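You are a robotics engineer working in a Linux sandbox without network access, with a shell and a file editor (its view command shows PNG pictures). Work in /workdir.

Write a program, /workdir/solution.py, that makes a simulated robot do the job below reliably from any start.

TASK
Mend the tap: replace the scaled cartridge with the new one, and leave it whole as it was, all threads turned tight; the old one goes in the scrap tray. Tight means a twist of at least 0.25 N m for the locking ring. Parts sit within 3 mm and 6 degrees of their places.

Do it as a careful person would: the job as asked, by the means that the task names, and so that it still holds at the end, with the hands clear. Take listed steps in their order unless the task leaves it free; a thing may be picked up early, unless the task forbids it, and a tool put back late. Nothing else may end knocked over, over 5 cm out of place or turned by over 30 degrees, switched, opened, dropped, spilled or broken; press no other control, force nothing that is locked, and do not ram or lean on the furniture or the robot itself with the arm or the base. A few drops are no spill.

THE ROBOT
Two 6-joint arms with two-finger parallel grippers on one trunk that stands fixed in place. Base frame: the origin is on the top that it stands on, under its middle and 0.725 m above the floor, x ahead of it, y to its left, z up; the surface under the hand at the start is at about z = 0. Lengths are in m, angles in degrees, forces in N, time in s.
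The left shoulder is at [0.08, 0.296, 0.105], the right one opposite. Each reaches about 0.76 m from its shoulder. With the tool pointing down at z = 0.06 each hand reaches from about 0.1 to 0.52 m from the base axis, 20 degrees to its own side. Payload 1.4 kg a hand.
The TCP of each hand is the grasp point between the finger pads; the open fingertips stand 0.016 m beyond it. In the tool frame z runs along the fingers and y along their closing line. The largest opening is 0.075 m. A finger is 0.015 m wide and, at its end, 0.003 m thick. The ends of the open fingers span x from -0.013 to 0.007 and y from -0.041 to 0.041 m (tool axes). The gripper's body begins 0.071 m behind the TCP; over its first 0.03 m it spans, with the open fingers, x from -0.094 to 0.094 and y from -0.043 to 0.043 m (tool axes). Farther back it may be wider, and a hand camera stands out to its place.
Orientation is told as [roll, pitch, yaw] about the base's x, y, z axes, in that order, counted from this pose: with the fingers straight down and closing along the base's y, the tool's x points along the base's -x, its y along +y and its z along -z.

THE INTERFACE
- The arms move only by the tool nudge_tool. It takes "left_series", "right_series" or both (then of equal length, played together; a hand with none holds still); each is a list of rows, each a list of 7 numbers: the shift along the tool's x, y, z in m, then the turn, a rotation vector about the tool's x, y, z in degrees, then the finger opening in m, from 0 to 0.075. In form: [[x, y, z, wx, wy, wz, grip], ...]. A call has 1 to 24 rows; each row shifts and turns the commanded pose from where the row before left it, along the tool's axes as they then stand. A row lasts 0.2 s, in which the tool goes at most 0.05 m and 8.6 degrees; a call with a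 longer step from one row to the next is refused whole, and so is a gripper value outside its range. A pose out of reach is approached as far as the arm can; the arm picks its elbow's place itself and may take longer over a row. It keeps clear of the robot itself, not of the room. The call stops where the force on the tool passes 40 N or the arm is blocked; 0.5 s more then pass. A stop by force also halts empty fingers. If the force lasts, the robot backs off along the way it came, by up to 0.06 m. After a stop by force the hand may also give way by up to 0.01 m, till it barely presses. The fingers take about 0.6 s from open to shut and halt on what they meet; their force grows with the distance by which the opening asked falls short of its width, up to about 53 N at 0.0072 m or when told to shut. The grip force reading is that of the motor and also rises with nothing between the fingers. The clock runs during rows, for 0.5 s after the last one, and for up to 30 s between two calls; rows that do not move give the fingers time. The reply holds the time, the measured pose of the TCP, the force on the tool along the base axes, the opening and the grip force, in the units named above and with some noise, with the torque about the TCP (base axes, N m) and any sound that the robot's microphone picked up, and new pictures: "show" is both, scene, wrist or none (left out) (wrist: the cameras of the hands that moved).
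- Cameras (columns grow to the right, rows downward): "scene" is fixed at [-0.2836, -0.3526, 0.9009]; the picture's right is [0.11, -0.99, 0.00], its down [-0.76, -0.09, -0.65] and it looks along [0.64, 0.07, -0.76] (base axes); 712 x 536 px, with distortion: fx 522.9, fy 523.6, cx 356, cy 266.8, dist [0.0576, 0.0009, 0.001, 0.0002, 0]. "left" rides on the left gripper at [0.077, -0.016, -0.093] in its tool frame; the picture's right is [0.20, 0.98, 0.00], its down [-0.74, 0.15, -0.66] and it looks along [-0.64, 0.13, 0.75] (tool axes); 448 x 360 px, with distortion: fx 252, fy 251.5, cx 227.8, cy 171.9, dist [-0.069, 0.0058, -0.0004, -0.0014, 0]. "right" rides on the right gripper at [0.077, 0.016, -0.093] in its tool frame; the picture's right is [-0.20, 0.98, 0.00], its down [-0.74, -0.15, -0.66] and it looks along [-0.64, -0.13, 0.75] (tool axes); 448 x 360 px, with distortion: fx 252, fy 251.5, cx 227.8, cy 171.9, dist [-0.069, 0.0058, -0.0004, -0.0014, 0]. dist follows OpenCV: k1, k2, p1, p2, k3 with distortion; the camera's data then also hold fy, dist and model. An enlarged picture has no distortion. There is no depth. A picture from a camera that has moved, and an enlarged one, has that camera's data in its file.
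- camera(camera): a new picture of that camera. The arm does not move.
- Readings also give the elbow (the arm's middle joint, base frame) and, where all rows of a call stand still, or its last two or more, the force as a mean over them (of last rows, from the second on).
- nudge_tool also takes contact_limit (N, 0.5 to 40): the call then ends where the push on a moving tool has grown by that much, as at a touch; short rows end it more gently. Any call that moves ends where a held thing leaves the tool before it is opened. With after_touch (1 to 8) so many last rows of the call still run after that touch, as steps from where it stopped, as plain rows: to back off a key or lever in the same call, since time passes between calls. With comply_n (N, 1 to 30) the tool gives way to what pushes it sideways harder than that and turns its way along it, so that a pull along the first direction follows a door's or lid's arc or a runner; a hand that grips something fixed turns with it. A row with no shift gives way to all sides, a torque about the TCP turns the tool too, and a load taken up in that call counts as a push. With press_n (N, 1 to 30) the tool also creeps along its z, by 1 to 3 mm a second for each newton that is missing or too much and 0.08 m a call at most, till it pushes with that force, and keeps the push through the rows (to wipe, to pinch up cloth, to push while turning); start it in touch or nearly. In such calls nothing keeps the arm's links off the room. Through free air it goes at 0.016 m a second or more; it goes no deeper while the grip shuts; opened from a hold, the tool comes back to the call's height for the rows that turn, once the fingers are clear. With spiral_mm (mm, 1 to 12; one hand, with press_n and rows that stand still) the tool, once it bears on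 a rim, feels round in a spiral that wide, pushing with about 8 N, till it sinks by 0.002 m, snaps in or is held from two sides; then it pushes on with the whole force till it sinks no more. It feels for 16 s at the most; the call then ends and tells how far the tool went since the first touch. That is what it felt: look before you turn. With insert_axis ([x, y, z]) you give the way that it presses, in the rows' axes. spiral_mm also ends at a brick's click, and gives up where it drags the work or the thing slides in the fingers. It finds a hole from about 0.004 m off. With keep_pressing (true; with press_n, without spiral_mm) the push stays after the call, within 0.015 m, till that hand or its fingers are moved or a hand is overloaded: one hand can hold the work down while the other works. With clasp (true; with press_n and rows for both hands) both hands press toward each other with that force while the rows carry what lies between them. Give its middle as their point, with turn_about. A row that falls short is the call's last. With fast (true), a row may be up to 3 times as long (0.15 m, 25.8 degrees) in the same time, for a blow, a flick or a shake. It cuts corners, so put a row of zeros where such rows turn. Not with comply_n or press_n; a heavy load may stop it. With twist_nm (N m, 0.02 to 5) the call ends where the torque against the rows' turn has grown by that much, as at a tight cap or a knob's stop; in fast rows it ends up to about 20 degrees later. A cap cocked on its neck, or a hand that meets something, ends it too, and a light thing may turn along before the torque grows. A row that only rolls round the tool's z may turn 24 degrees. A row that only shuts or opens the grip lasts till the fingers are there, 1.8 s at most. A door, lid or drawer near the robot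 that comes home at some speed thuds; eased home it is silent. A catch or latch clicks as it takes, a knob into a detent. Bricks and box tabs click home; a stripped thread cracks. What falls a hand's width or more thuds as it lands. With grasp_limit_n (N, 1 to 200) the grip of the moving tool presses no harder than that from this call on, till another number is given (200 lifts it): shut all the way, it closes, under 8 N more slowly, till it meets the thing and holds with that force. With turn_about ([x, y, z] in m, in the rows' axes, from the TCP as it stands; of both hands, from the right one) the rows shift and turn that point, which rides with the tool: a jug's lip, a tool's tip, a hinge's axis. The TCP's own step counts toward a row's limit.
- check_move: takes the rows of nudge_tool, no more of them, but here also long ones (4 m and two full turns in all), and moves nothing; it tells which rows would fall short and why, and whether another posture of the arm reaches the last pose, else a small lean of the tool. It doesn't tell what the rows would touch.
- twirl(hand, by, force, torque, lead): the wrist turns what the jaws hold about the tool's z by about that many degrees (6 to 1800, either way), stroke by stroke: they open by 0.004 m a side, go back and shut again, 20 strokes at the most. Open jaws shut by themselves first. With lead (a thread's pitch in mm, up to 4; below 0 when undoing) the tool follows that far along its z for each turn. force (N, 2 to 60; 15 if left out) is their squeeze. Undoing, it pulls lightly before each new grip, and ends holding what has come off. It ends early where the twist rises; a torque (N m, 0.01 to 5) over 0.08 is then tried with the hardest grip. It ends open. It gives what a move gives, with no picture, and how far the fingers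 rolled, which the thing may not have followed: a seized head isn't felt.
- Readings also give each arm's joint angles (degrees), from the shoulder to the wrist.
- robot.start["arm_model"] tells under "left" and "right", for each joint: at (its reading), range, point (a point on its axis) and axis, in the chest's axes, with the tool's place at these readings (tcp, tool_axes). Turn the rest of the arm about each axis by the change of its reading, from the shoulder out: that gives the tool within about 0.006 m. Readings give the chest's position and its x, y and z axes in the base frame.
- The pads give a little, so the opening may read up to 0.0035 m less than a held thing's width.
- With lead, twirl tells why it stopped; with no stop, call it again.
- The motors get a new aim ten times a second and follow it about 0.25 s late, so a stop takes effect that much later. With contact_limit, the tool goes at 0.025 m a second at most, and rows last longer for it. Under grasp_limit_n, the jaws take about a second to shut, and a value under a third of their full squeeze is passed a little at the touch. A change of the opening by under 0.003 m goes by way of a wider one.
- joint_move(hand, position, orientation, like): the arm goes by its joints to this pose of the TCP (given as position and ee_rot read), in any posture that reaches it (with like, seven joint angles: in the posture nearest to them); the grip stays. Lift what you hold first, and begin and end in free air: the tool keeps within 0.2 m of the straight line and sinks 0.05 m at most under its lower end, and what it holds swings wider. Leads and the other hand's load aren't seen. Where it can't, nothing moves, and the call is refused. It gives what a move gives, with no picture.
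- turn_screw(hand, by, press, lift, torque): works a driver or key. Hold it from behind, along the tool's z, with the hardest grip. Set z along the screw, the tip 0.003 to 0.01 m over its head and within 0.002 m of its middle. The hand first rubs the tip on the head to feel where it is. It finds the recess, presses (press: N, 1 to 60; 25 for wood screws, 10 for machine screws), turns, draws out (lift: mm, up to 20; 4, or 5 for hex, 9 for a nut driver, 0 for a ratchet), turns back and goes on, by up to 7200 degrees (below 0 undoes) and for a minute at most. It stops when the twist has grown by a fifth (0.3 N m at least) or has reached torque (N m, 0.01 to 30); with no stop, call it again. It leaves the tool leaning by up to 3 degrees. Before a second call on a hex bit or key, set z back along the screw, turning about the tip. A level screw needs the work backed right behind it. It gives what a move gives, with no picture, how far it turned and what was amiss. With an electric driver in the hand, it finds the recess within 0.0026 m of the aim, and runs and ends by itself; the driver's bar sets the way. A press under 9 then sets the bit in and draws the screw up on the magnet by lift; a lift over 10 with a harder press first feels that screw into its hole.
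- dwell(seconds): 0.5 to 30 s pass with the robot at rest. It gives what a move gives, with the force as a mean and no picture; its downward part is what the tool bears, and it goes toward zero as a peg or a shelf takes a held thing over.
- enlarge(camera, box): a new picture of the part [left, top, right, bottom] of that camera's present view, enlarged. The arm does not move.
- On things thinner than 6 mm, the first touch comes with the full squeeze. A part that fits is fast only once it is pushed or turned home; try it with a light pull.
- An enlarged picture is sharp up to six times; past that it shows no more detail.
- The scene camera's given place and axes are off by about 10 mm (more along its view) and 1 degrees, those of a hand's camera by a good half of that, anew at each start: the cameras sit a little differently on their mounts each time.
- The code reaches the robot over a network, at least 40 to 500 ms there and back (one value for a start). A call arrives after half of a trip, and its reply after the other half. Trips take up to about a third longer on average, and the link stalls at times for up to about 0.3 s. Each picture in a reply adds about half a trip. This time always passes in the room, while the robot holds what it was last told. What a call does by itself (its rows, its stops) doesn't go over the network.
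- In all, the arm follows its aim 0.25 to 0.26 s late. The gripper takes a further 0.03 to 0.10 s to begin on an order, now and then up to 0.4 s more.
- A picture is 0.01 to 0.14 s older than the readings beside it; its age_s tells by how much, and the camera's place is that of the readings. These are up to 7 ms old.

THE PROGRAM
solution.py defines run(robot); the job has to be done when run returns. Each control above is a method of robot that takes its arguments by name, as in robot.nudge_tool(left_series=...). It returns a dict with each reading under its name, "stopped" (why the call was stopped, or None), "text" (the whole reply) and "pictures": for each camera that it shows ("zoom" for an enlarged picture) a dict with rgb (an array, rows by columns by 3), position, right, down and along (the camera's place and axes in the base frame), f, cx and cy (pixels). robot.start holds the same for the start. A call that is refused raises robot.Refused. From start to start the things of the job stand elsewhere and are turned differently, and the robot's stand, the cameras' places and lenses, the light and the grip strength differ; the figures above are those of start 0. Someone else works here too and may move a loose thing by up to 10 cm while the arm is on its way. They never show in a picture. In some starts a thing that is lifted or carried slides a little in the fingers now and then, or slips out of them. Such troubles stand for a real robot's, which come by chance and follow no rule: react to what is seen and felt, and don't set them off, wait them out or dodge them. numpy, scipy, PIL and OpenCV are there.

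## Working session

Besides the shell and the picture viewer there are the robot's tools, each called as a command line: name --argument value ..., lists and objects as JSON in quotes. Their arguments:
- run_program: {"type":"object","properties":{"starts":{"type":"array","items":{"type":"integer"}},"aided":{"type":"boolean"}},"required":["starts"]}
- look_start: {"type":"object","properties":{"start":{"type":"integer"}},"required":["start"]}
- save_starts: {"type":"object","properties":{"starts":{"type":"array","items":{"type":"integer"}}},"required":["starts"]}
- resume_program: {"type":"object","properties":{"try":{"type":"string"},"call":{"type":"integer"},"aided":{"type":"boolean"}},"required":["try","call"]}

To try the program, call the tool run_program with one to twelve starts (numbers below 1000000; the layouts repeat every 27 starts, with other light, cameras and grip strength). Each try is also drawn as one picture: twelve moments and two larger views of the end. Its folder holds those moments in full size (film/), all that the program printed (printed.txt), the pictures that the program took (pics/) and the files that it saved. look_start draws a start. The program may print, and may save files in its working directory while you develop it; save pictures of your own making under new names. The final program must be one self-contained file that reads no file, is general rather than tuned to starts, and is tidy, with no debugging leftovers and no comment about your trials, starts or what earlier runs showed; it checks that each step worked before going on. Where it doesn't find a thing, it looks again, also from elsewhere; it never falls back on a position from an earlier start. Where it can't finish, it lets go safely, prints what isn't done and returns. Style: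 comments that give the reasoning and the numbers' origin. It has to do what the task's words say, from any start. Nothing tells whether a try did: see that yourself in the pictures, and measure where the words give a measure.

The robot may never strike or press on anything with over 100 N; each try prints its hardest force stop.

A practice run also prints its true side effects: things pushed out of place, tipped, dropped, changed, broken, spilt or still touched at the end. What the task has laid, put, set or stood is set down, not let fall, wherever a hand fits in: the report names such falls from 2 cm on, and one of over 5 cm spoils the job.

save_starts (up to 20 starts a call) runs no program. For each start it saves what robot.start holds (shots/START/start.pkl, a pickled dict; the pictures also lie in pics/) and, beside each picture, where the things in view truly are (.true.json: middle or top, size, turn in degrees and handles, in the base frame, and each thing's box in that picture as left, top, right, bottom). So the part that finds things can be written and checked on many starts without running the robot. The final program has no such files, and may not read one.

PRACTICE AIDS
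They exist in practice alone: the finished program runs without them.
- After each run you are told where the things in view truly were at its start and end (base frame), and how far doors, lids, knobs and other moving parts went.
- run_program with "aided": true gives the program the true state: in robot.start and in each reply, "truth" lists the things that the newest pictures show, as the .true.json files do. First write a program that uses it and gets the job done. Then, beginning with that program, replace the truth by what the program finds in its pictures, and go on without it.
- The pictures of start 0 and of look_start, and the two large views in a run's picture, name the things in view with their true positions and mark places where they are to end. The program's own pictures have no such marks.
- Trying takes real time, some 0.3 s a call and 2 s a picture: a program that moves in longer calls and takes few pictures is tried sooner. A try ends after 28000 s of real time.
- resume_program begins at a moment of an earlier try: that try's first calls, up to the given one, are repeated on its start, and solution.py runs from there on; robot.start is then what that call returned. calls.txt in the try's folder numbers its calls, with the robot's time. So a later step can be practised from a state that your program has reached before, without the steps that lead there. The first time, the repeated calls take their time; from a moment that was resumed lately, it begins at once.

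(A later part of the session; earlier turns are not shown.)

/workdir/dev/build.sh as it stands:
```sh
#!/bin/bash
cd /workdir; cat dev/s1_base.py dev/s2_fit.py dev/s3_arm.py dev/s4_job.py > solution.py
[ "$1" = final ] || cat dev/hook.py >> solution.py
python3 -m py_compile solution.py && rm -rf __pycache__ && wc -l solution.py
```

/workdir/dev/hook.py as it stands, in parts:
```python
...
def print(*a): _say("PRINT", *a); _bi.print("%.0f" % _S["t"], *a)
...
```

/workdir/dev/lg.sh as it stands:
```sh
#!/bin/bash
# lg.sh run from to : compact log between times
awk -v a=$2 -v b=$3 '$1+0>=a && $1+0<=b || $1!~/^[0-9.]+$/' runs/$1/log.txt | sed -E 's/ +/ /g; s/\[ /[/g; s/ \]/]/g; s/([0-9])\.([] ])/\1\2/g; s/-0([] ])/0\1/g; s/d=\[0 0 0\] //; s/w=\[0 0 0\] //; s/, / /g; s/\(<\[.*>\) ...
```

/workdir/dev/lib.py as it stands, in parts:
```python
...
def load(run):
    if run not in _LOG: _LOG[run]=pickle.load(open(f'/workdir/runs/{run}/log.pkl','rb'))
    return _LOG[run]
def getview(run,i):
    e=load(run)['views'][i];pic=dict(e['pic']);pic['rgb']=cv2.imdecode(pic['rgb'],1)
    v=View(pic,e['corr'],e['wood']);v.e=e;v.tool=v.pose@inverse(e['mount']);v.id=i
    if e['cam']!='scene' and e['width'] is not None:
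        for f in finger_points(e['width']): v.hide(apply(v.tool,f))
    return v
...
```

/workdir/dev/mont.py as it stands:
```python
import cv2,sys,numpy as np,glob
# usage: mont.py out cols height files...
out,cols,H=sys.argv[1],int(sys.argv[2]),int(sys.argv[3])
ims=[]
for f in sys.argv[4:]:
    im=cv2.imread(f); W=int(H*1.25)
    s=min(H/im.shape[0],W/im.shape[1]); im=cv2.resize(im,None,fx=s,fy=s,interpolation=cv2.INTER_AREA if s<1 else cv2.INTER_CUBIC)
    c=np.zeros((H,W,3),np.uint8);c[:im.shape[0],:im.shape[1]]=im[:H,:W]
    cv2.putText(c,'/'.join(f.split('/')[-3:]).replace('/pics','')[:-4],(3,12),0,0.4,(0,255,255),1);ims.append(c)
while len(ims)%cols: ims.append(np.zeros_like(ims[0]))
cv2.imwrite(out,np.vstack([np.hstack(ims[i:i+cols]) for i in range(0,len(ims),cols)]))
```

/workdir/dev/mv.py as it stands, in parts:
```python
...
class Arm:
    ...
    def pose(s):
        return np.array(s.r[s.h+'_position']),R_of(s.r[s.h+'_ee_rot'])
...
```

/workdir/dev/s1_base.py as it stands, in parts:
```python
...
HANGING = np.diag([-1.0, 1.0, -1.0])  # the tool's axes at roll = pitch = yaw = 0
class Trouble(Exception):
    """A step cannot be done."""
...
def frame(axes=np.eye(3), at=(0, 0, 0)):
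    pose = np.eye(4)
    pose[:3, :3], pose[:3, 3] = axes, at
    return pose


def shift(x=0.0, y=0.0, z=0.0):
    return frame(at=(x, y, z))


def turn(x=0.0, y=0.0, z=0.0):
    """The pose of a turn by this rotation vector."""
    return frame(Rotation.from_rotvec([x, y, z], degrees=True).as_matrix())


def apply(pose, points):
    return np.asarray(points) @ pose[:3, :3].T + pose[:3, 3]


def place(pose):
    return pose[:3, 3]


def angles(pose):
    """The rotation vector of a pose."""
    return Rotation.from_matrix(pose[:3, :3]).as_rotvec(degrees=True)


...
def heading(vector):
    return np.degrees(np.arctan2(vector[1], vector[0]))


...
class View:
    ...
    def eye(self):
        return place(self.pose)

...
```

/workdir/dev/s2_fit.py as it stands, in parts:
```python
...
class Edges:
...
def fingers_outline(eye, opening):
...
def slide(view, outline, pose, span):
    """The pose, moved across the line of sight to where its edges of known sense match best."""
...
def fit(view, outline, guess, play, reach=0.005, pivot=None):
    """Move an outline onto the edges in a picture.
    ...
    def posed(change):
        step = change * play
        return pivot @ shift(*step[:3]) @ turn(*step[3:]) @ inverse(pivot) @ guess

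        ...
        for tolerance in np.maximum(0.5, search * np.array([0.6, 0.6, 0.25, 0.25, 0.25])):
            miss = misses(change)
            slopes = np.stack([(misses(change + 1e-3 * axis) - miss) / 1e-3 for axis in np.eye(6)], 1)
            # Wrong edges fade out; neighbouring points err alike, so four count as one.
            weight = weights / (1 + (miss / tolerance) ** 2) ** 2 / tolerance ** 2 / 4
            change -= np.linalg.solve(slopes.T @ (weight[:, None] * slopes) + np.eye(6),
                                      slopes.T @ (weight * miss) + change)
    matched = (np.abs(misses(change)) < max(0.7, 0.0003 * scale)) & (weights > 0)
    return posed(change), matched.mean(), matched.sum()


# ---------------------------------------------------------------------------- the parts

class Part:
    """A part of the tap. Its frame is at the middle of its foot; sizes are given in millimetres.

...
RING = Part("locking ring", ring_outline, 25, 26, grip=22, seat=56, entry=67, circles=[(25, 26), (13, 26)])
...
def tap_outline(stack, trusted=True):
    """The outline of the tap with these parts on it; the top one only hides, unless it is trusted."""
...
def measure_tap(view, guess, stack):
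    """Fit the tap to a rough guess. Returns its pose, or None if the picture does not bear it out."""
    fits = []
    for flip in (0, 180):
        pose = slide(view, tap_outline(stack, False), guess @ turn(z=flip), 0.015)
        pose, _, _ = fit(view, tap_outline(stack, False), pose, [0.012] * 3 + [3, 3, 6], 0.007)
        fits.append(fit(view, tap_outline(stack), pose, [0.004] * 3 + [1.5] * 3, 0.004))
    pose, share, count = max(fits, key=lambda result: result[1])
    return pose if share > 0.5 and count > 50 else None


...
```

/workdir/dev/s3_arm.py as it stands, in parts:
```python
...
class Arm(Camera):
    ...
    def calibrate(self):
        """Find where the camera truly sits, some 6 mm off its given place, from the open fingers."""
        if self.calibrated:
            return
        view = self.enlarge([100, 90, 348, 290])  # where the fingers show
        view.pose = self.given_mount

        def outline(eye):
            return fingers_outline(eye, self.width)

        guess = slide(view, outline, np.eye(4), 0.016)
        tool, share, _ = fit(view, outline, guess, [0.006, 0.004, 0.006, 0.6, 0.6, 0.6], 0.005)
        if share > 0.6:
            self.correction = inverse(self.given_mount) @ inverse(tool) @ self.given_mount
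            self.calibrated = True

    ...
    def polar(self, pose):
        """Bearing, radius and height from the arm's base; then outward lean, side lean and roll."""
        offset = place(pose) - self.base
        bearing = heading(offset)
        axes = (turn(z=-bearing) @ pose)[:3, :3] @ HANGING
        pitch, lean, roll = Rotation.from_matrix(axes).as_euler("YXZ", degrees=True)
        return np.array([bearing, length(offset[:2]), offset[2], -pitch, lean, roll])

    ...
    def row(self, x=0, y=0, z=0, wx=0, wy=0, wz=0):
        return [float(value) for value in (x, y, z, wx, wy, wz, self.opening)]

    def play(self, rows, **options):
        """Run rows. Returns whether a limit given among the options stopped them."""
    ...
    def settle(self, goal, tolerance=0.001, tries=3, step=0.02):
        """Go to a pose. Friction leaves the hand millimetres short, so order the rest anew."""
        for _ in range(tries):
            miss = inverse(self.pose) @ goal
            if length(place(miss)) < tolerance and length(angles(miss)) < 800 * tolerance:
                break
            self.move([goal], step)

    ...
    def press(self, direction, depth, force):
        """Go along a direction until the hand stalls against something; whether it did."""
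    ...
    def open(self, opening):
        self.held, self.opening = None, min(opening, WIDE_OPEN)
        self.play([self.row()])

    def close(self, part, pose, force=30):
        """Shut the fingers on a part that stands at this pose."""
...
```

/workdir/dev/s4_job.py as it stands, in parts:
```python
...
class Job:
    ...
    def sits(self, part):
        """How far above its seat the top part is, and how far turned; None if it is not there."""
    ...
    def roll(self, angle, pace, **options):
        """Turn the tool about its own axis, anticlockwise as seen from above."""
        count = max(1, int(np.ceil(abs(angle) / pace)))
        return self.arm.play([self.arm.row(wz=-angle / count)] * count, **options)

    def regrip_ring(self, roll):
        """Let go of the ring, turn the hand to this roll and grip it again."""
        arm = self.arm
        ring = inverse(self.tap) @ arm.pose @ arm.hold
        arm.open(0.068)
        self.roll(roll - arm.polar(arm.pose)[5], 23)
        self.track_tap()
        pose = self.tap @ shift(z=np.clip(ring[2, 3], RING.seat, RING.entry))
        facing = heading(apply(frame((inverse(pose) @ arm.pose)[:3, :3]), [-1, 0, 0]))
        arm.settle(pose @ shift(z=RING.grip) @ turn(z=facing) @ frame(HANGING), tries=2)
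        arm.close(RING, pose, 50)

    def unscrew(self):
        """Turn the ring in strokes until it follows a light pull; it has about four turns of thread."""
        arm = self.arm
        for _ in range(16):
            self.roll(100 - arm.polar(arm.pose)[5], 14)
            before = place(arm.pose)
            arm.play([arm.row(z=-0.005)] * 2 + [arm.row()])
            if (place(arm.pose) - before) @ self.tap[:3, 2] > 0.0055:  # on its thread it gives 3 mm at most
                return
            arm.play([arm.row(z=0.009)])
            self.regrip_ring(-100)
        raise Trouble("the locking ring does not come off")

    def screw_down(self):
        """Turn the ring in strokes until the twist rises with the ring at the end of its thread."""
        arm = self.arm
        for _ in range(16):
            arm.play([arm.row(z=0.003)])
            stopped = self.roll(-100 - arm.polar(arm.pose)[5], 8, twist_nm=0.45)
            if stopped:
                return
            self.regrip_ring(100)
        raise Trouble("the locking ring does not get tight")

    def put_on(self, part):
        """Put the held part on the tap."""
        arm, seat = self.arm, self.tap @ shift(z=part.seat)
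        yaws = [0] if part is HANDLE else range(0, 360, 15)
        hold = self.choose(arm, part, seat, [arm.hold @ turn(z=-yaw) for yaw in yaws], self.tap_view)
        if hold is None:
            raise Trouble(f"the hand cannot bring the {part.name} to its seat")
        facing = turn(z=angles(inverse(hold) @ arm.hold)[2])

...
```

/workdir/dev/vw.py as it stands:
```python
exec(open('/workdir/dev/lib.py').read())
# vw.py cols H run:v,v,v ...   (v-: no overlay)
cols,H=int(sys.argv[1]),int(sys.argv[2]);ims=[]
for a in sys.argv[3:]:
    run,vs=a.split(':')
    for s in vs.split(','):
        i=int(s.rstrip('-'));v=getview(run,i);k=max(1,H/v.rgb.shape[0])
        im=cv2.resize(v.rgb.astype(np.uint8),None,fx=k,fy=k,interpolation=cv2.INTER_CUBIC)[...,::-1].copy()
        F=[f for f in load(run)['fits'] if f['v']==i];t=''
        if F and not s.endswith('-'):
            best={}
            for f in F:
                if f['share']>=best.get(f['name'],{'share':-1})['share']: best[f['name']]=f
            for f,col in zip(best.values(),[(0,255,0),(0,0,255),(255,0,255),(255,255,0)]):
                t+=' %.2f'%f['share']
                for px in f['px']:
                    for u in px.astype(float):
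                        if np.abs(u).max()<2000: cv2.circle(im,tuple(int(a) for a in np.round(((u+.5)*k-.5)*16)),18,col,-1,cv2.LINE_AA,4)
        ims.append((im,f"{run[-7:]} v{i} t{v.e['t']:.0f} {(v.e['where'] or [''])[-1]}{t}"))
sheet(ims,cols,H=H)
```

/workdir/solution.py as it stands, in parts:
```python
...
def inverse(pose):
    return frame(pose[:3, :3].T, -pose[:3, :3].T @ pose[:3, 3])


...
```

```bash
cd /workdir; dev/lg.sh 013_start9 164 185; echo; dev/lg.sh 013_start19 0 30 | head -50
```

```text
 164.1 #138 r 2r d=[-1.9 0 -29.9] g=64 -> p=[172.1 -65.3 47.4] e=[2.9 -3.5 65.0] F=[-1.0 -0.1 -1.1] Tz=0.02 o=64.0
 164.1 = <[170.1 -65.7 1.9][2 -2.2 105.4]>
 164.1 SCRAP
 164.1 LEAN_FOR right [432 -577.9 4]
 164.1 = 12
 164.1 TAKE_OFF scaled cartridge 12
 164.1 CHOOSE right scaled cartridge <[336.3 -229 45.4][2.1 2.3 -45.3]> 
 164.1 = <[8.1 0 38.1][169.6 -6 -119.7]>
 164.1 TAKE right scaled cartridge <[336.3 -229 45.4][2.1 2.3 -45.3]> <[8.1 0 38.1][169.6 -6 -119.7]>
 165.3 #140 r 1r g=51 -> p=[172.6 -65.1 49.1] e=[3.1 -3.7 65.1] F=[0.8 2.0 0.7] Tz=0.0 o=51.2
 168.6 #141 r 13r d=[-12.8 -217.6 -83.8] w=[10.7 -8.8 50.1] g=51 -> p=[337.6 -233.7 138.6] e=[3.1 -12.9 13.5] F=[1.8 0.9 2.1] Tz=-0.03 o=51.2
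 168.6 fit v33 0.88/112 [0.3 -1.1 0.6][-0.8 0.6 0.7] -> <[333.6 -222.2 2.1][1.3 2.9 -44.6]>
 170.2 #143 r 3r d=[9.6 4.7 41.6] w=[-0.3 1.3 -0.8] g=51 -> p=[336 -228.5 95.7] e=[3.3 -11.6 14.4] F=[-0.8 -0.4 0.0] Tz=0.0 o=51.2
 170.2 fit v34 0.77/99 [-0.3 0.3 -0.3][0 0.1 -0.1] -> <[333.7 -223.7 1.7][1.3 3 -44.7]>
 171.5 #145 r 1r d=[2.8 -0.2 12.9] w=[0.1 0 0] g=51 -> p=[335.6 -228.1 81.3] e=[3.3 -11.4 14.5] F=[3.4 0.1 1.9] Tz=0.04 o=51.2
 172.4 #146 r 1r d=[0 0.2 -1.3] w=[0 -0.2 0.2] g=51 -> p=[334.7 -228.3 80.7] e=[3.4 -11.3 14.5] F=[-0.4 -0.4 0.5] Tz=-0.01 o=51.2
 172.4 fit v35 0.80/107 [0 0.4 0][0 -0.1 0.2] -> <[334.2 -224 2.1][1.4 2.9 -44.5]>
 173.6 #148 r 1r d=[-1.4 -0.3 -1.4] w=[0.1 -0.4 0] g=51 -> p=[335.3 -228.2 80.9] e=[3.4 -11.5 14.4] F=[0.0 -0.1 0.2] Tz=0.0 o=51.2
 174.5 #149 r 1r d=[-0.9 0 -1.9] w=[0.1 -0.2 -0.1] g=51 -> p=[335.9 -227.8 82.1] e=[3.3 -11.5 14.4] F=[-0.2 0.0 0.1] Tz=-0.01 o=51.2
 176.1 #150 r 1r g=0 gl30 -> p=[335.5 -227.8 83.9] e=[3.2 -11.7 14.3] F=[-1.6 -0.4 -0.2] Tz=0.0 o=33.6
 176.1 LIFT right <[334.2 -224 2.1][1.4 2.9 -44.5]> 0.07
 177.6 #151 r 4r d=[-5.5 0 -25.6] g=0 -> p=[336.4 -228.9 107.3] e=[3.2 -11.4 14.3] F=[0.3 0.3 -1.3] Tz=-0.03 o=33.6
 177.6 fit v36 old_cartridge 0.57/46 [-0.6 -1.2 -0.5][-0.7 0.5 -0.1] -> <[334.1 -227 69.2][0.5 3.4 -44.7]>
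 177.6 fit v36 old_cartridge 0.44/36 [0.6 0.2 0.7][1.1 -0.8 0.2] -> <[336.9 -226.3 65.4][2.3 2.1 -44.4]>
 177.6 fit v36 old_cartridge 0.47/41 [0 -0.2 0.3][1.2 -0.4 -0.7] -> <[337 -225.7 60.1][2.4 2.5 -45.3]>
 177.6 fit v36 old_cartridge 0.42/32 [-0.4 -0.6 -1.7][-0.5 0.4 -0.1] -> <[333.9 -227 71.9][0.7 3.3 -44.7]>
 177.6 fit v36 old_cartridge 0.53/43 [0.2 0.9 -0.5][2.4 -0.7 -1] -> <[329.7 -227.8 69.7][-5.2 7.2 -45.8]>
 177.6 fit v36 old_cartridge 0.46/36 [0.1 0 0.1][-0.5 0 0.2] -> <[341.9 -225 70.3][9.4 -2.2 -44.9]>
 177.6 fit v36 old_cartridge 0.44/34 [-0.8 -1 1.5][-1.3 0.9 -0.3] -> <[328.1 -228.2 67.1][-8.8 8.9 -45.3]>
 177.6 fit v36 old_cartridge 0.39/31 [0.9 0.9 0.7][0.2 -0.3 0] -> <[344.6 -224.2 66.4][10.1 -2.4 -45.1]>
 177.6 HOVER right [432 -577.9 0]
 181.4 #154 r 15r d=[-142.6 -220.8 -23.9] w=[13.8 -3.6 50] g=0 -> p=[272.3 -439.3 165.7] e=[0.5 -12.6 -33.3] F=[-0.5 0.8 -1.6] Tz=-0.04 o=4.2 heard: thud STOP12
 181.4 PRINT Not done: the scaled cartridge left the fingers

 0.0 FIND_TAP
 0.0 SEE_TAP scene
 0.0 fit v1 0.85/88 [1.2 0.3 -6.3][-0.8 0.4 -2.9] -> <[283.3 -132.1 -5.4][-0.8 0.4 -44.9]>
 0.0 fit v1 0.87/176 [0 0 0.1][-0.4 -0.2 -0.1] -> <[283.3 -132 -5.3][-1.2 0.2 -45]>
 0.0 fit v1 0.78/97 [-2.2 -0.3 -6][0.8 -0.4 -2.9] -> <[283.4 -132 -5.6][0.8 -0.4 135.1]>
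 0.0 fit v1 0.52/105 [-0.1 -0.1 -0.2][0.1 0.2 -0.1] -> <[283.5 -132 -5.8][0.8 -0.2 135.1]>
 0.0 = <[283.3 -132 -5.3][-1.2 0.2 -45]>
 0.0 HOVER right [283.3 -132 -5.3]
 5.0 #4 r 11r d=[95.7 156.1 -61] w=[-7.6 -11.5 -36.6] g=75 -> p=[260 -149.4 164.4] e=[0.1 -10.4 36.8] F=[-0.2 0.8 -0.6] Tz=-0.02 o=75.1
 5.0 CALIBRATE
 5.0 fit v2 0.39/28 [1.1 0.4 2.3][-0.3 -0.2 0.2] -> <[-5.8 7.2 -2.4][-0.3 -0.2 0.2]>
 5.0 SEE_TAP right
 5.0 fit v4 0.80/98 [-2.1 -5.3 -5.2][1.2 -1.1 -1.8] -> <[311.4 -118.2 -6.8][1.2 -1.1 130.2]>
 5.0 fit v4 0.81/112 [0 0 0.1][0.1 0 0] -> <[311.4 -118.2 -6.7][1.3 -1.1 130.2]>
 5.0 fit v4 0.91/82 [-1.2 2.8 -9.2][-1.2 1.1 -1.8] -> <[311.4 -118.2 -6.8][-1.2 1.1 -49.8]>
 5.0 fit v4 0.84/147 [0 0 0][0.1 -0.1 0] -> <[311.4 -118.2 -6.8][-1 1 -49.9]>
 5.0 = <[311.4 -118.2 -6.8][-1 1 -49.9]>
 5.0 LOOKOUT right 0
 8.8 #8 r 8r d=[76.5 -115.7 -15.3] w=[7.7 -3.6 36.1] g=75 -> p=[239.6 -300.6 166.5] e=[-0.2 -13.7 -0.1] F=[0.6 0.6 1.3] Tz=-0.01 o=75.1
 8.8 CALIBRATE
 8.8 fit v5 0.53/40 [-1.9 0.1 10.5][0.3 0.1 -0.2] -> <[-11.4 1.4 2.6][0.3 0.1 -0.2]>
 8.8 SEE_TAP right
 8.8 fit v7 0.77/87 [-1.1 -3.5 -4][0.4 -1.7 4.1] -> <[330.1 -123.5 -4.4][0.3 -1.7 130.1]>
 8.8 fit v7 0.77/88 [0 0 0][0 -0.1 0] -> <[330.1 -123.6 -4.3][0.3 -1.7 130.1]>
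 8.8 fit v7 0.86/83 [1.6 3 -4][-0.4 1.7 4.1] -> <[330.1 -123.5 -4.4][-0.3 1.7 -49.9]>
 8.8 fit v7 0.67/113 [0 0 0][-0.1 -0.1 0] -> <[330.1 -123.5 -4.3][-0.4 1.6 -49.9]>
 8.8 = <[330.1 -123.6 -4.3][0.3 -1.7 130.1]>
 8.8 HOVER right [330.1 -123.6 -4.3]
 13.0 #13 r 9r d=[-104.6 104.2 22] w=[-7.2 3.7 -32.6] g=75 -> p=[303.8 -141.3 164.1] e=[0.0 -10.3 33.2] F=[-3.4 -1.9 -2.7] Tz=-0.02 o=75.1
 13.0 CALIBRATE
 13.0 fit v8 0.40/29 [0.5 0.3 1.8][-0.3 -0.2 0.1] -> <[-5.8 7.1 -2.4][-0.3 -0.2 0.1]>
 13.0 SEE_TAP right
 13.0 fit v10 0.88/88 [-0.6 -3.3 -3.9][0.7 -1.1 -1.8] -> <[311.2 -115 -5.6][0.7 -1 130.2]>
 13.0 fit v10 0.60/101 [0 -0.1 -0.1][0.3 -0.1 0] -> <[311.3 -114.9 -5.7][1 -1.1 130.2]>
 13.0 fit v10 0.99/86 [0.7 3.7 -3.3][-0.5 1 -1.8] -> <[311.2 -115 -5.6][-0.6 1 -49.8]>
 13.0 fit v10 0.81/150 [0 0 0.1][-0.5 0 0] -> <[311.2 -115 -5.5][-1 1 -49.8]>
 13.0 = <[311.2 -115 -5.5][-1 1 -49.8]>
 13.0 SEE_TAP scene
 13.0 fit v12 0.57/59 [0.8 -1.3 -2.6][-1.1 0.3 -2.9] -> <[282.1 -132.6 -3][-1.1 0.3 -44.9]>
 13.0 fit v12 0.66/134 [0.1 0.2 -0.2][-0.1 -0.2 0] -> <[282.3 -132.5 -3.3][-1.2 0.1 -44.9]>
 13.0 fit v12 0.49/62 [-0.8 1.4 -2.6][1.1 -0.4 -2.9] -> <[282.1 -132.6 -3][1.1 -0.3 135.1]>
 13.0 fit v12 0.38/78 [0.1 0.4 0.9][0.1 0.4 -0.1] -> <[281.8 -132.8 -2.1][1.3 0.1 135]>
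 13.0 = <[282.3 -132.5 -3.3][-1.2 0.1 -44.9]>
 13.0 HOVER right [282.3 -132.5 -3.3]
 17.7 #20 r 2r d=[41.7 17.8 -8.3] w=[-0.7 0.3 -3.7] g=75 -> p=[261.5 -149.7 165.1] e=[0.0 -9.7 36.9] F=[1.6 2.2 1.9] Tz=-0.04 o=75.1
 17.7 CALIBRATE
 17.7 fit v13 0.36/26 [0.6 0.3 1.8][-0.3 -0.2 0.1] -> <[-5.8 7.2 -2.4][-0.3 -0.2 0.1]>
 17.7 SEE_TAP right
 17.7 fit v15 0.82/101 [-1.5 -5.3 -4.7][1.1 -1 -1.8] -> <[311.5 -118 -7][1.2 -1 130.2]>
 17.7 fit v15 0.84/118 [0 0 0.1][0.1 -0.1 0] -> <[311.5 -118.1 -6.9][1.2 -1.1 130.2]>
```

```bash
cd /workdir; ls runs/013_start9/film runs/013_start5/film | tr '\n' ' '; python3 dev/vw.py 4 330 013_start9:35,36 013_start5:31,32 013_start19:2,5,8,7; cp /tmp/m.png /tmp/m2.png; python3 dev/mont.py /tmp/m.png 2 500 $(ls runs/013_start9/film/* | tail -2) $(ls runs/013_start5/film/* | tail -2); grep -n "#154" runs/013_start9/log.txt | cut -c150-; grep "#128" runs/013_start5/log.txt | cut -c130-
```

```text
runs/013_start5/film: 00_0s.png 01_11s.png 02_19s.png 03_37s.png 04_54s.png 05_66s.png 06_85s.png 07_97s.png 08_117s.png 09_138s.png 10_156s.png 11_176s.png  runs/013_start9/film: 00_0s.png 01_8s.png 02_15s.png 03_32s.png 04_50s.png 05_69s.png 06_80s.png 07_97s.png 08_117s.png 09_141s.png 10_158s.png 11_181s.png 04 o=4.2 heard: thud stopped in row 12 (right hand): the held thing left the tool; the commanded pose is now the measured one
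z=0.01 o=0.0 stopped in row 9 (right hand): the held thing left the tool; the commanded pose is now the measured one
```

View /tmp/m.png

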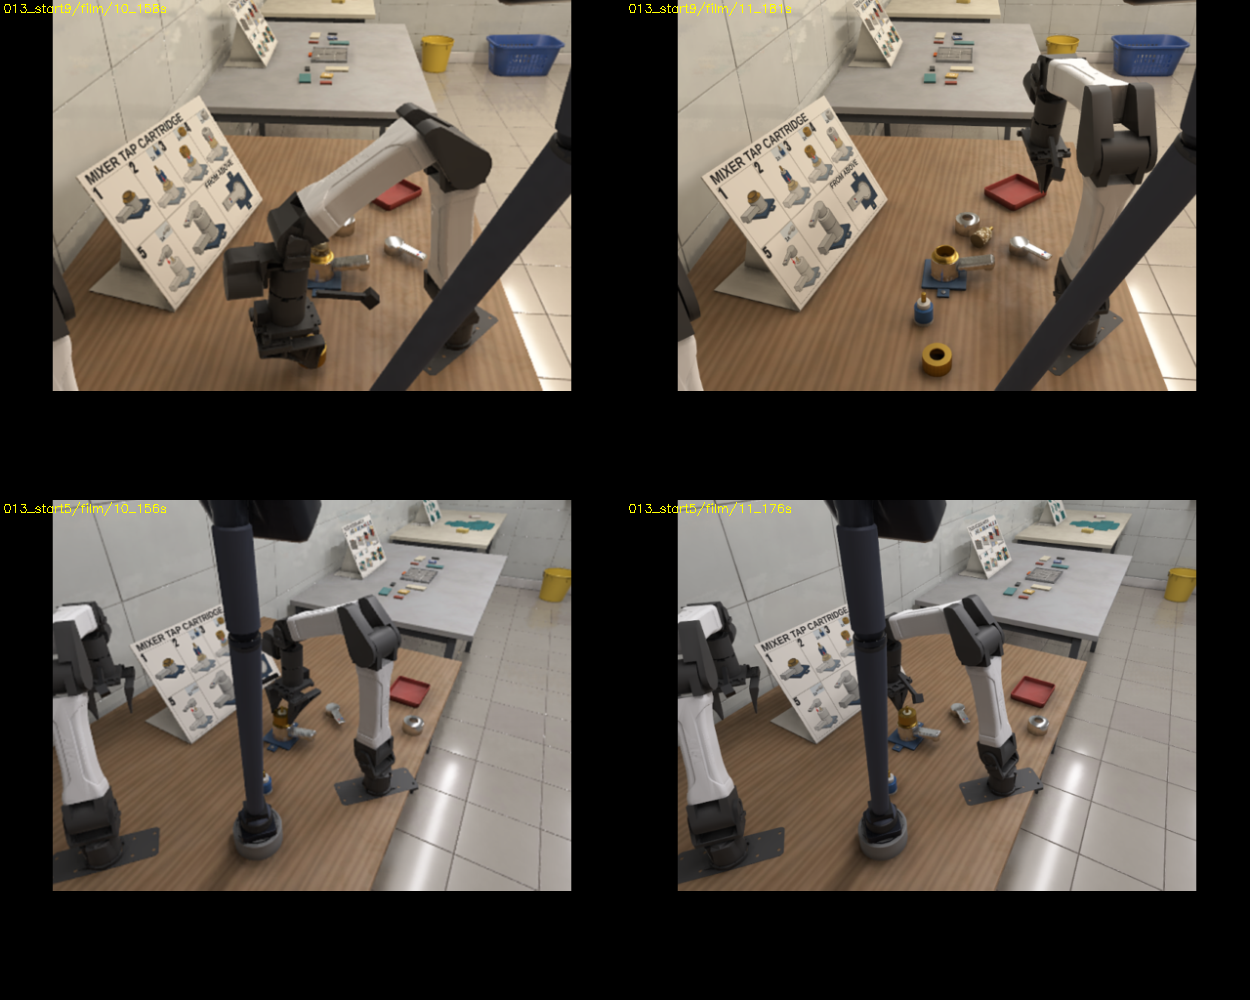

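View /tmp/m2.png

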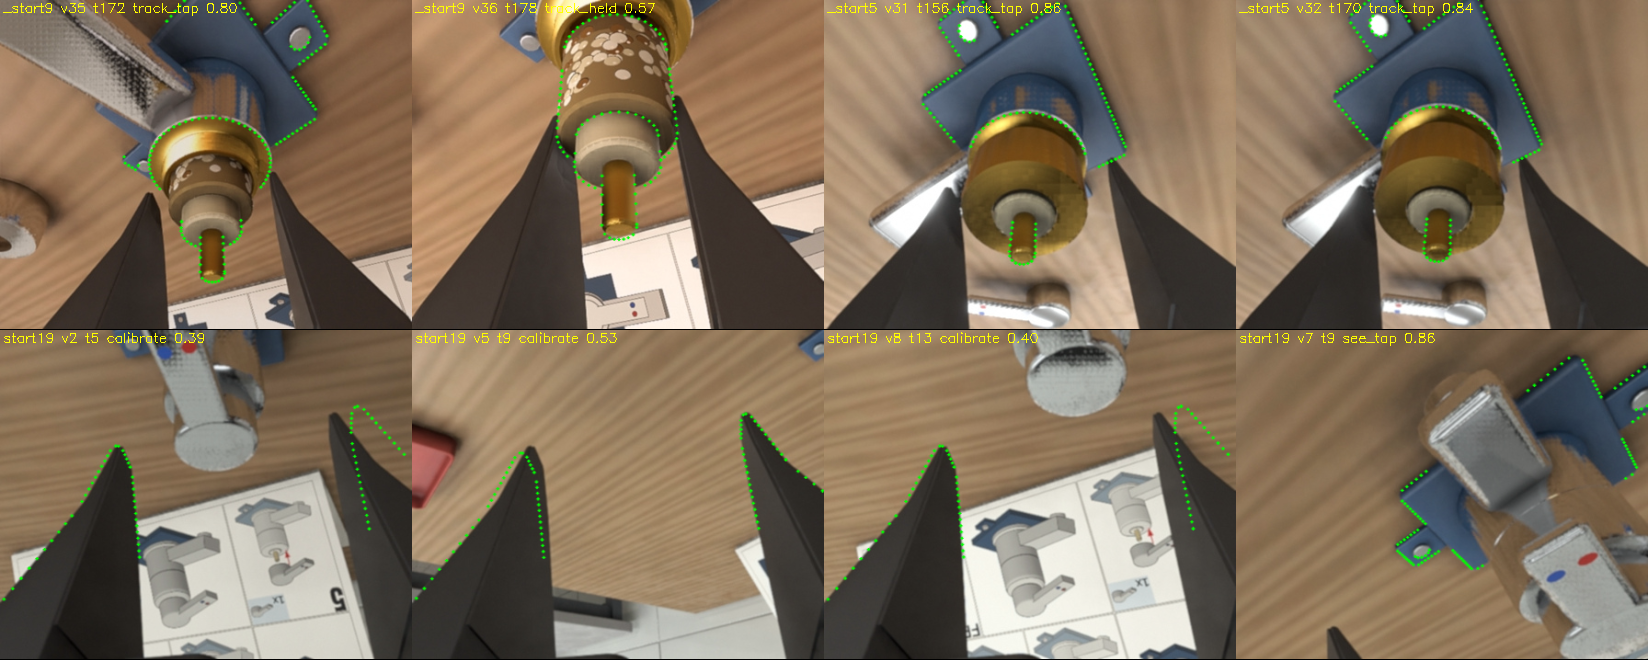

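```bash
cd /workdir
cat > /tmp/a.py <<'E'
exec(open('/workdir/dev/lib.py').read())
ims=[]
for run in sorted(glob.glob('/workdir/runs/013_*')):
  run=run.split('/')[-1]
  for i,e in enumerate(load(run)['views']):
    if e['where'] and e['where'][-1]=='calibrate' and i<60:
      v=getview(run,i);v.hidden[:]=0;v.pose=e['mount'];o=lambda eye:fingers_outline(eye,e['width']);t0=time.time()
      fits=[fit(v,o,slide(v,o,shift(*v.pose[:3,2]*d),.016),[.006,.004,.006,.6,.6,.6],.004) for d in (-.016,-.008,0,.008,.016)]
      b=max(fits,key=lambda r:r[1]);print(run,i,e['cam'],[round(f[1],2) for f in fits],place(b[0])*1000,angles(b[0]),b[2],round(time.time()-t0,1))
E
python3 /tmp/a.py
```

```text
013_start0 2 right [np.float64(0.53), np.float64(1.0), np.float64(1.0), np.float64(0.53), np.float64(0.38)] [ 1.6  1.2 -2.3] [0.1 0.3 0. ] 69 0.3
013_start10 2 left [np.float64(0.58), np.float64(1.0), np.float64(1.0), np.float64(0.38), np.float64(0.41)] [ 6.5 -0.7  1.5] [0.2 0.2 0.1] 69 0.3
013_start10 40 right [np.float64(0.97), np.float64(0.97), np.float64(0.97), np.float64(0.41), np.float64(0.39)] [ 4.5 -7.5 -7.6] [ 0.2  0.2 -0.1] 66 0.3
013_start14 2 right [np.float64(0.28), np.float64(1.0), np.float64(1.0), np.float64(1.0), np.float64(0.44)] [-2.9  4.  -1.9] [ 0.1  0.1 -0.3] 71 0.4
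013_start19 2 right [np.float64(0.34), np.float64(0.37), np.float64(0.39), np.float64(0.97), np.float64(0.97)] [-14.7   2.4   9. ] [-0.5 -0.3  0.5] 74 0.4
013_start19 5 right [np.float64(0.39), np.float64(0.35), np.float64(0.53), np.float64(1.0), np.float64(1.0)] [-14.7   2.4   9. ] [-0.5 -0.4  0.5] 76 0.4
013_start19 8 right [np.float64(0.36), np.float64(0.38), np.float64(0.42), np.float64(1.0), np.float64(1.0)] [-14.6   2.4   9. ] [-0.5 -0.4  0.5] 76 0.4
013_start19 13 right [np.float64(0.33), np.float64(0.38), np.float64(0.36), np.float64(0.96), np.float64(0.96)] [-14.7   2.4   9. ] [-0.5 -0.4  0.5] 73 0.3
013_start19 16 right [np.float64(0.36), np.float64(0.37), np.float64(0.36), np.float64(1.0), np.float64(1.0)] [-14.7   2.4   9. ] [-0.5 -0.4  0.5] 76 0.3
013_start19 20 right [np.float64(0.33), np.float64(0.35), np.float64(0.37), np.float64(1.0), np.float64(1.0)] [-14.6   2.4   8.9] [-0.5 -0.3  0.5] 76 0.3
013_start19 25 right [np.float64(0.34), np.float64(0.37), np.float64(0.4), np.float64(0.95), np.float64(0.95)] [-14.6   2.4   9. ] [-0.5 -0.4  0.5] 72 0.3
013_start19 28 right [np.float64(0.37), np.float64(0.38), np.float64(0.26), np.float64(0.97), np.float64(0.97)] [-14.7   2.4   8.9] [-0.5 -0.4  0.5] 74 0.3
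013_start19 32 right [np.float64(0.36), np.float64(0.4), np.float64(0.39), np.float64(1.0), np.float64(1.0)] [-14.7   2.4   9. ] [-0.5 -0.3  0.5] 76 0.4
013_start19 35 right [np.float64(0.34), np.float64(0.33), np.float64(0.42), np.float64(1.0), np.float64(1.0)] [-14.6   2.4   9.1] [-0.5 -0.4  0.5] 76 0.3
013_start19 39 right [np.float64(0.31), np.float64(0.35), np.float64(0.32), np.float64(0.93), np.float64(0.93)] [-14.6   2.4   8.9] [-0.6 -0.4  0.4] 71 0.4
013_start19 46 right [np.float64(0.39), np.float64(0.37), np.float64(0.35), np.float64(0.99), np.float64(0.99)] [-14.7   2.4   9. ] [-0.5 -0.4  0.5] 75 0.4
013_start19 47 left [np.float64(1.0), np.float64(1.0), np.float64(1.0), np.float64(0.47), np.float64(0.29)] [ 8.4 -6.7  0.2] [ 0.1 -0.1  0.2] 68 0.3
013_start19 51 right [np.float64(0.34), np.float64(0.37), np.float64(0.38), np.float64(0.97), np.float64(0.97)] [-14.7   2.4   9. ] [-0.5 -0.4  0.5] 74 0.3
013_start5 2 right [np.float64(0.29), np.float64(0.99), np.float64(0.99), np.float64(0.99), np.float64(0.42)] [ 5.1 -4.9  1.9] [ 0.1  0.2 -0. ] 70 0.3
013_start9 3 right [np.float64(0.4), np.float64(0.92), np.float64(0.92), np.float64(0.92), np.float64(0.52)] [ 1.6 -3.9  0.6] [-0.6  0.1  0.2] 65 0.3
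```

```bash
cd /workdir; python3 - <<'E'
p='dev/s3_arm.py';s=open(p).read()
s=s.replace("""        guess = slide(view, outline, np.eye(4), 0.016)
        tool, share, _ = fit(view, outline, guess, [0.006, 0.004, 0.006, 0.6, 0.6, 0.6], 0.005)
        if share > 0.6:""","""        guesses = [slide(view, outline, shift(*view.pose[:3, 2] * depth), 0.016) for depth in np.arange(-4, 5) * 0.007]
        tool, share, _ = best_fit(view, outline, guesses, [0.006, 0.004, 0.006, 0.6, 0.6, 0.6], 0.004)
        if share > 0.75:""")
open(p,'w').write(s)
p='dev/s2_fit.py';s=open(p).read()
s=s.replace("""    return posed(change), matched.mean(), matched.sum()
""","""    return posed(change), matched.mean(), matched.sum()


def best_fit(view, outline, guesses, *details):
    \"\"\"Of the fits from several guesses, the one that most of the picture's edges agree with.\"\"\"
    return max((fit(view, outline, guess, *details) for guess in guesses), key=lambda result: result[1] * result[2])
""")
s=s.replace("""    fits = []
    for flip in (0, 180):
        pose = slide(view, tap_outline(stack, False), guess @ turn(z=flip), 0.015)
        pose, _, _ = fit(view, tap_outline(stack, False), pose, [0.012] * 3 + [3, 3, 6], 0.007)
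        fits.append(fit(view, tap_outline(stack), pose, [0.004] * 3 + [1.5] * 3, 0.004))
    pose, share, count = max(fits, key=lambda result: result[1])
""","""    plate = tap_outline(stack, False)
    guesses = [fit(view, plate, slide(view, plate, guess @ turn(z=flip), 0.015), [0.012] * 3 + [3, 3, 6], 0.007)[0]
               for flip in (0, 180)]
    pose, share, count = best_fit(view, tap_outline(stack), guesses, [0.004] * 3 + [1.5] * 3, 0.004)
""")
open(p,'w').write(s)
p='dev/s4_job.py';s=open(p).read()
a=s.index("    def regrip_ring");b=s.index("    def put_on")
s=s[:a]+'''    def regrip_ring(self, roll):
        """Let go of the ring, turn the hand to this roll and grip it again. Returns the ring's rise over its seat."""
        arm = self.arm
        arm.open(0.068)
        self.roll(roll - arm.polar(arm.pose)[5], 23)
        seen = self.sits(RING)
        rise = 0.003 if seen is None else seen[0]
        pose = self.tap @ shift(z=RING.seat + rise)
        facing = heading(apply(frame((inverse(pose) @ arm.pose)[:3, :3]), [-1, 0, 0]))
        arm.settle(pose @ shift(z=RING.grip) @ turn(z=facing) @ frame(HANGING), 0.0015, 2)
        arm.close(RING, pose, 50)
        return rise

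    def unscrew(self):
        """Turn the ring in strokes until it follows a light pull; it has about four turns of thread."""
        arm, rise = self.arm, 0.0
        for stroke in range(16):
            self.roll(100 - arm.polar(arm.pose)[5], 12)
            if (rise > 0.0042 or stroke > 6) and not arm.press(self.tap[:3, 2], 0.01, 7):
                return
            rise = self.regrip_ring(-100)
        raise Trouble("the locking ring does not come off")

    def screw_down(self):
        """Turn the ring in strokes until the twist rises with the ring at the end of its thread."""
        arm, rise = self.arm, 0.006
        for _ in range(16):
            arm.play([arm.row(z=0.003)])
            angle = max(-100 - arm.polar(arm.pose)[5], -200 if rise > 0.0016 else -120)
            if self.roll(angle, abs(angle) / 23.9, twist_nm=0.45):
                return
            rise = self.regrip_ring(100)
        raise Trouble("the locking ring does not get tight")

'''+s[b:]
open(p,'w').write(s)
E
dev/build.sh
```

```text
1415 solution.py
```

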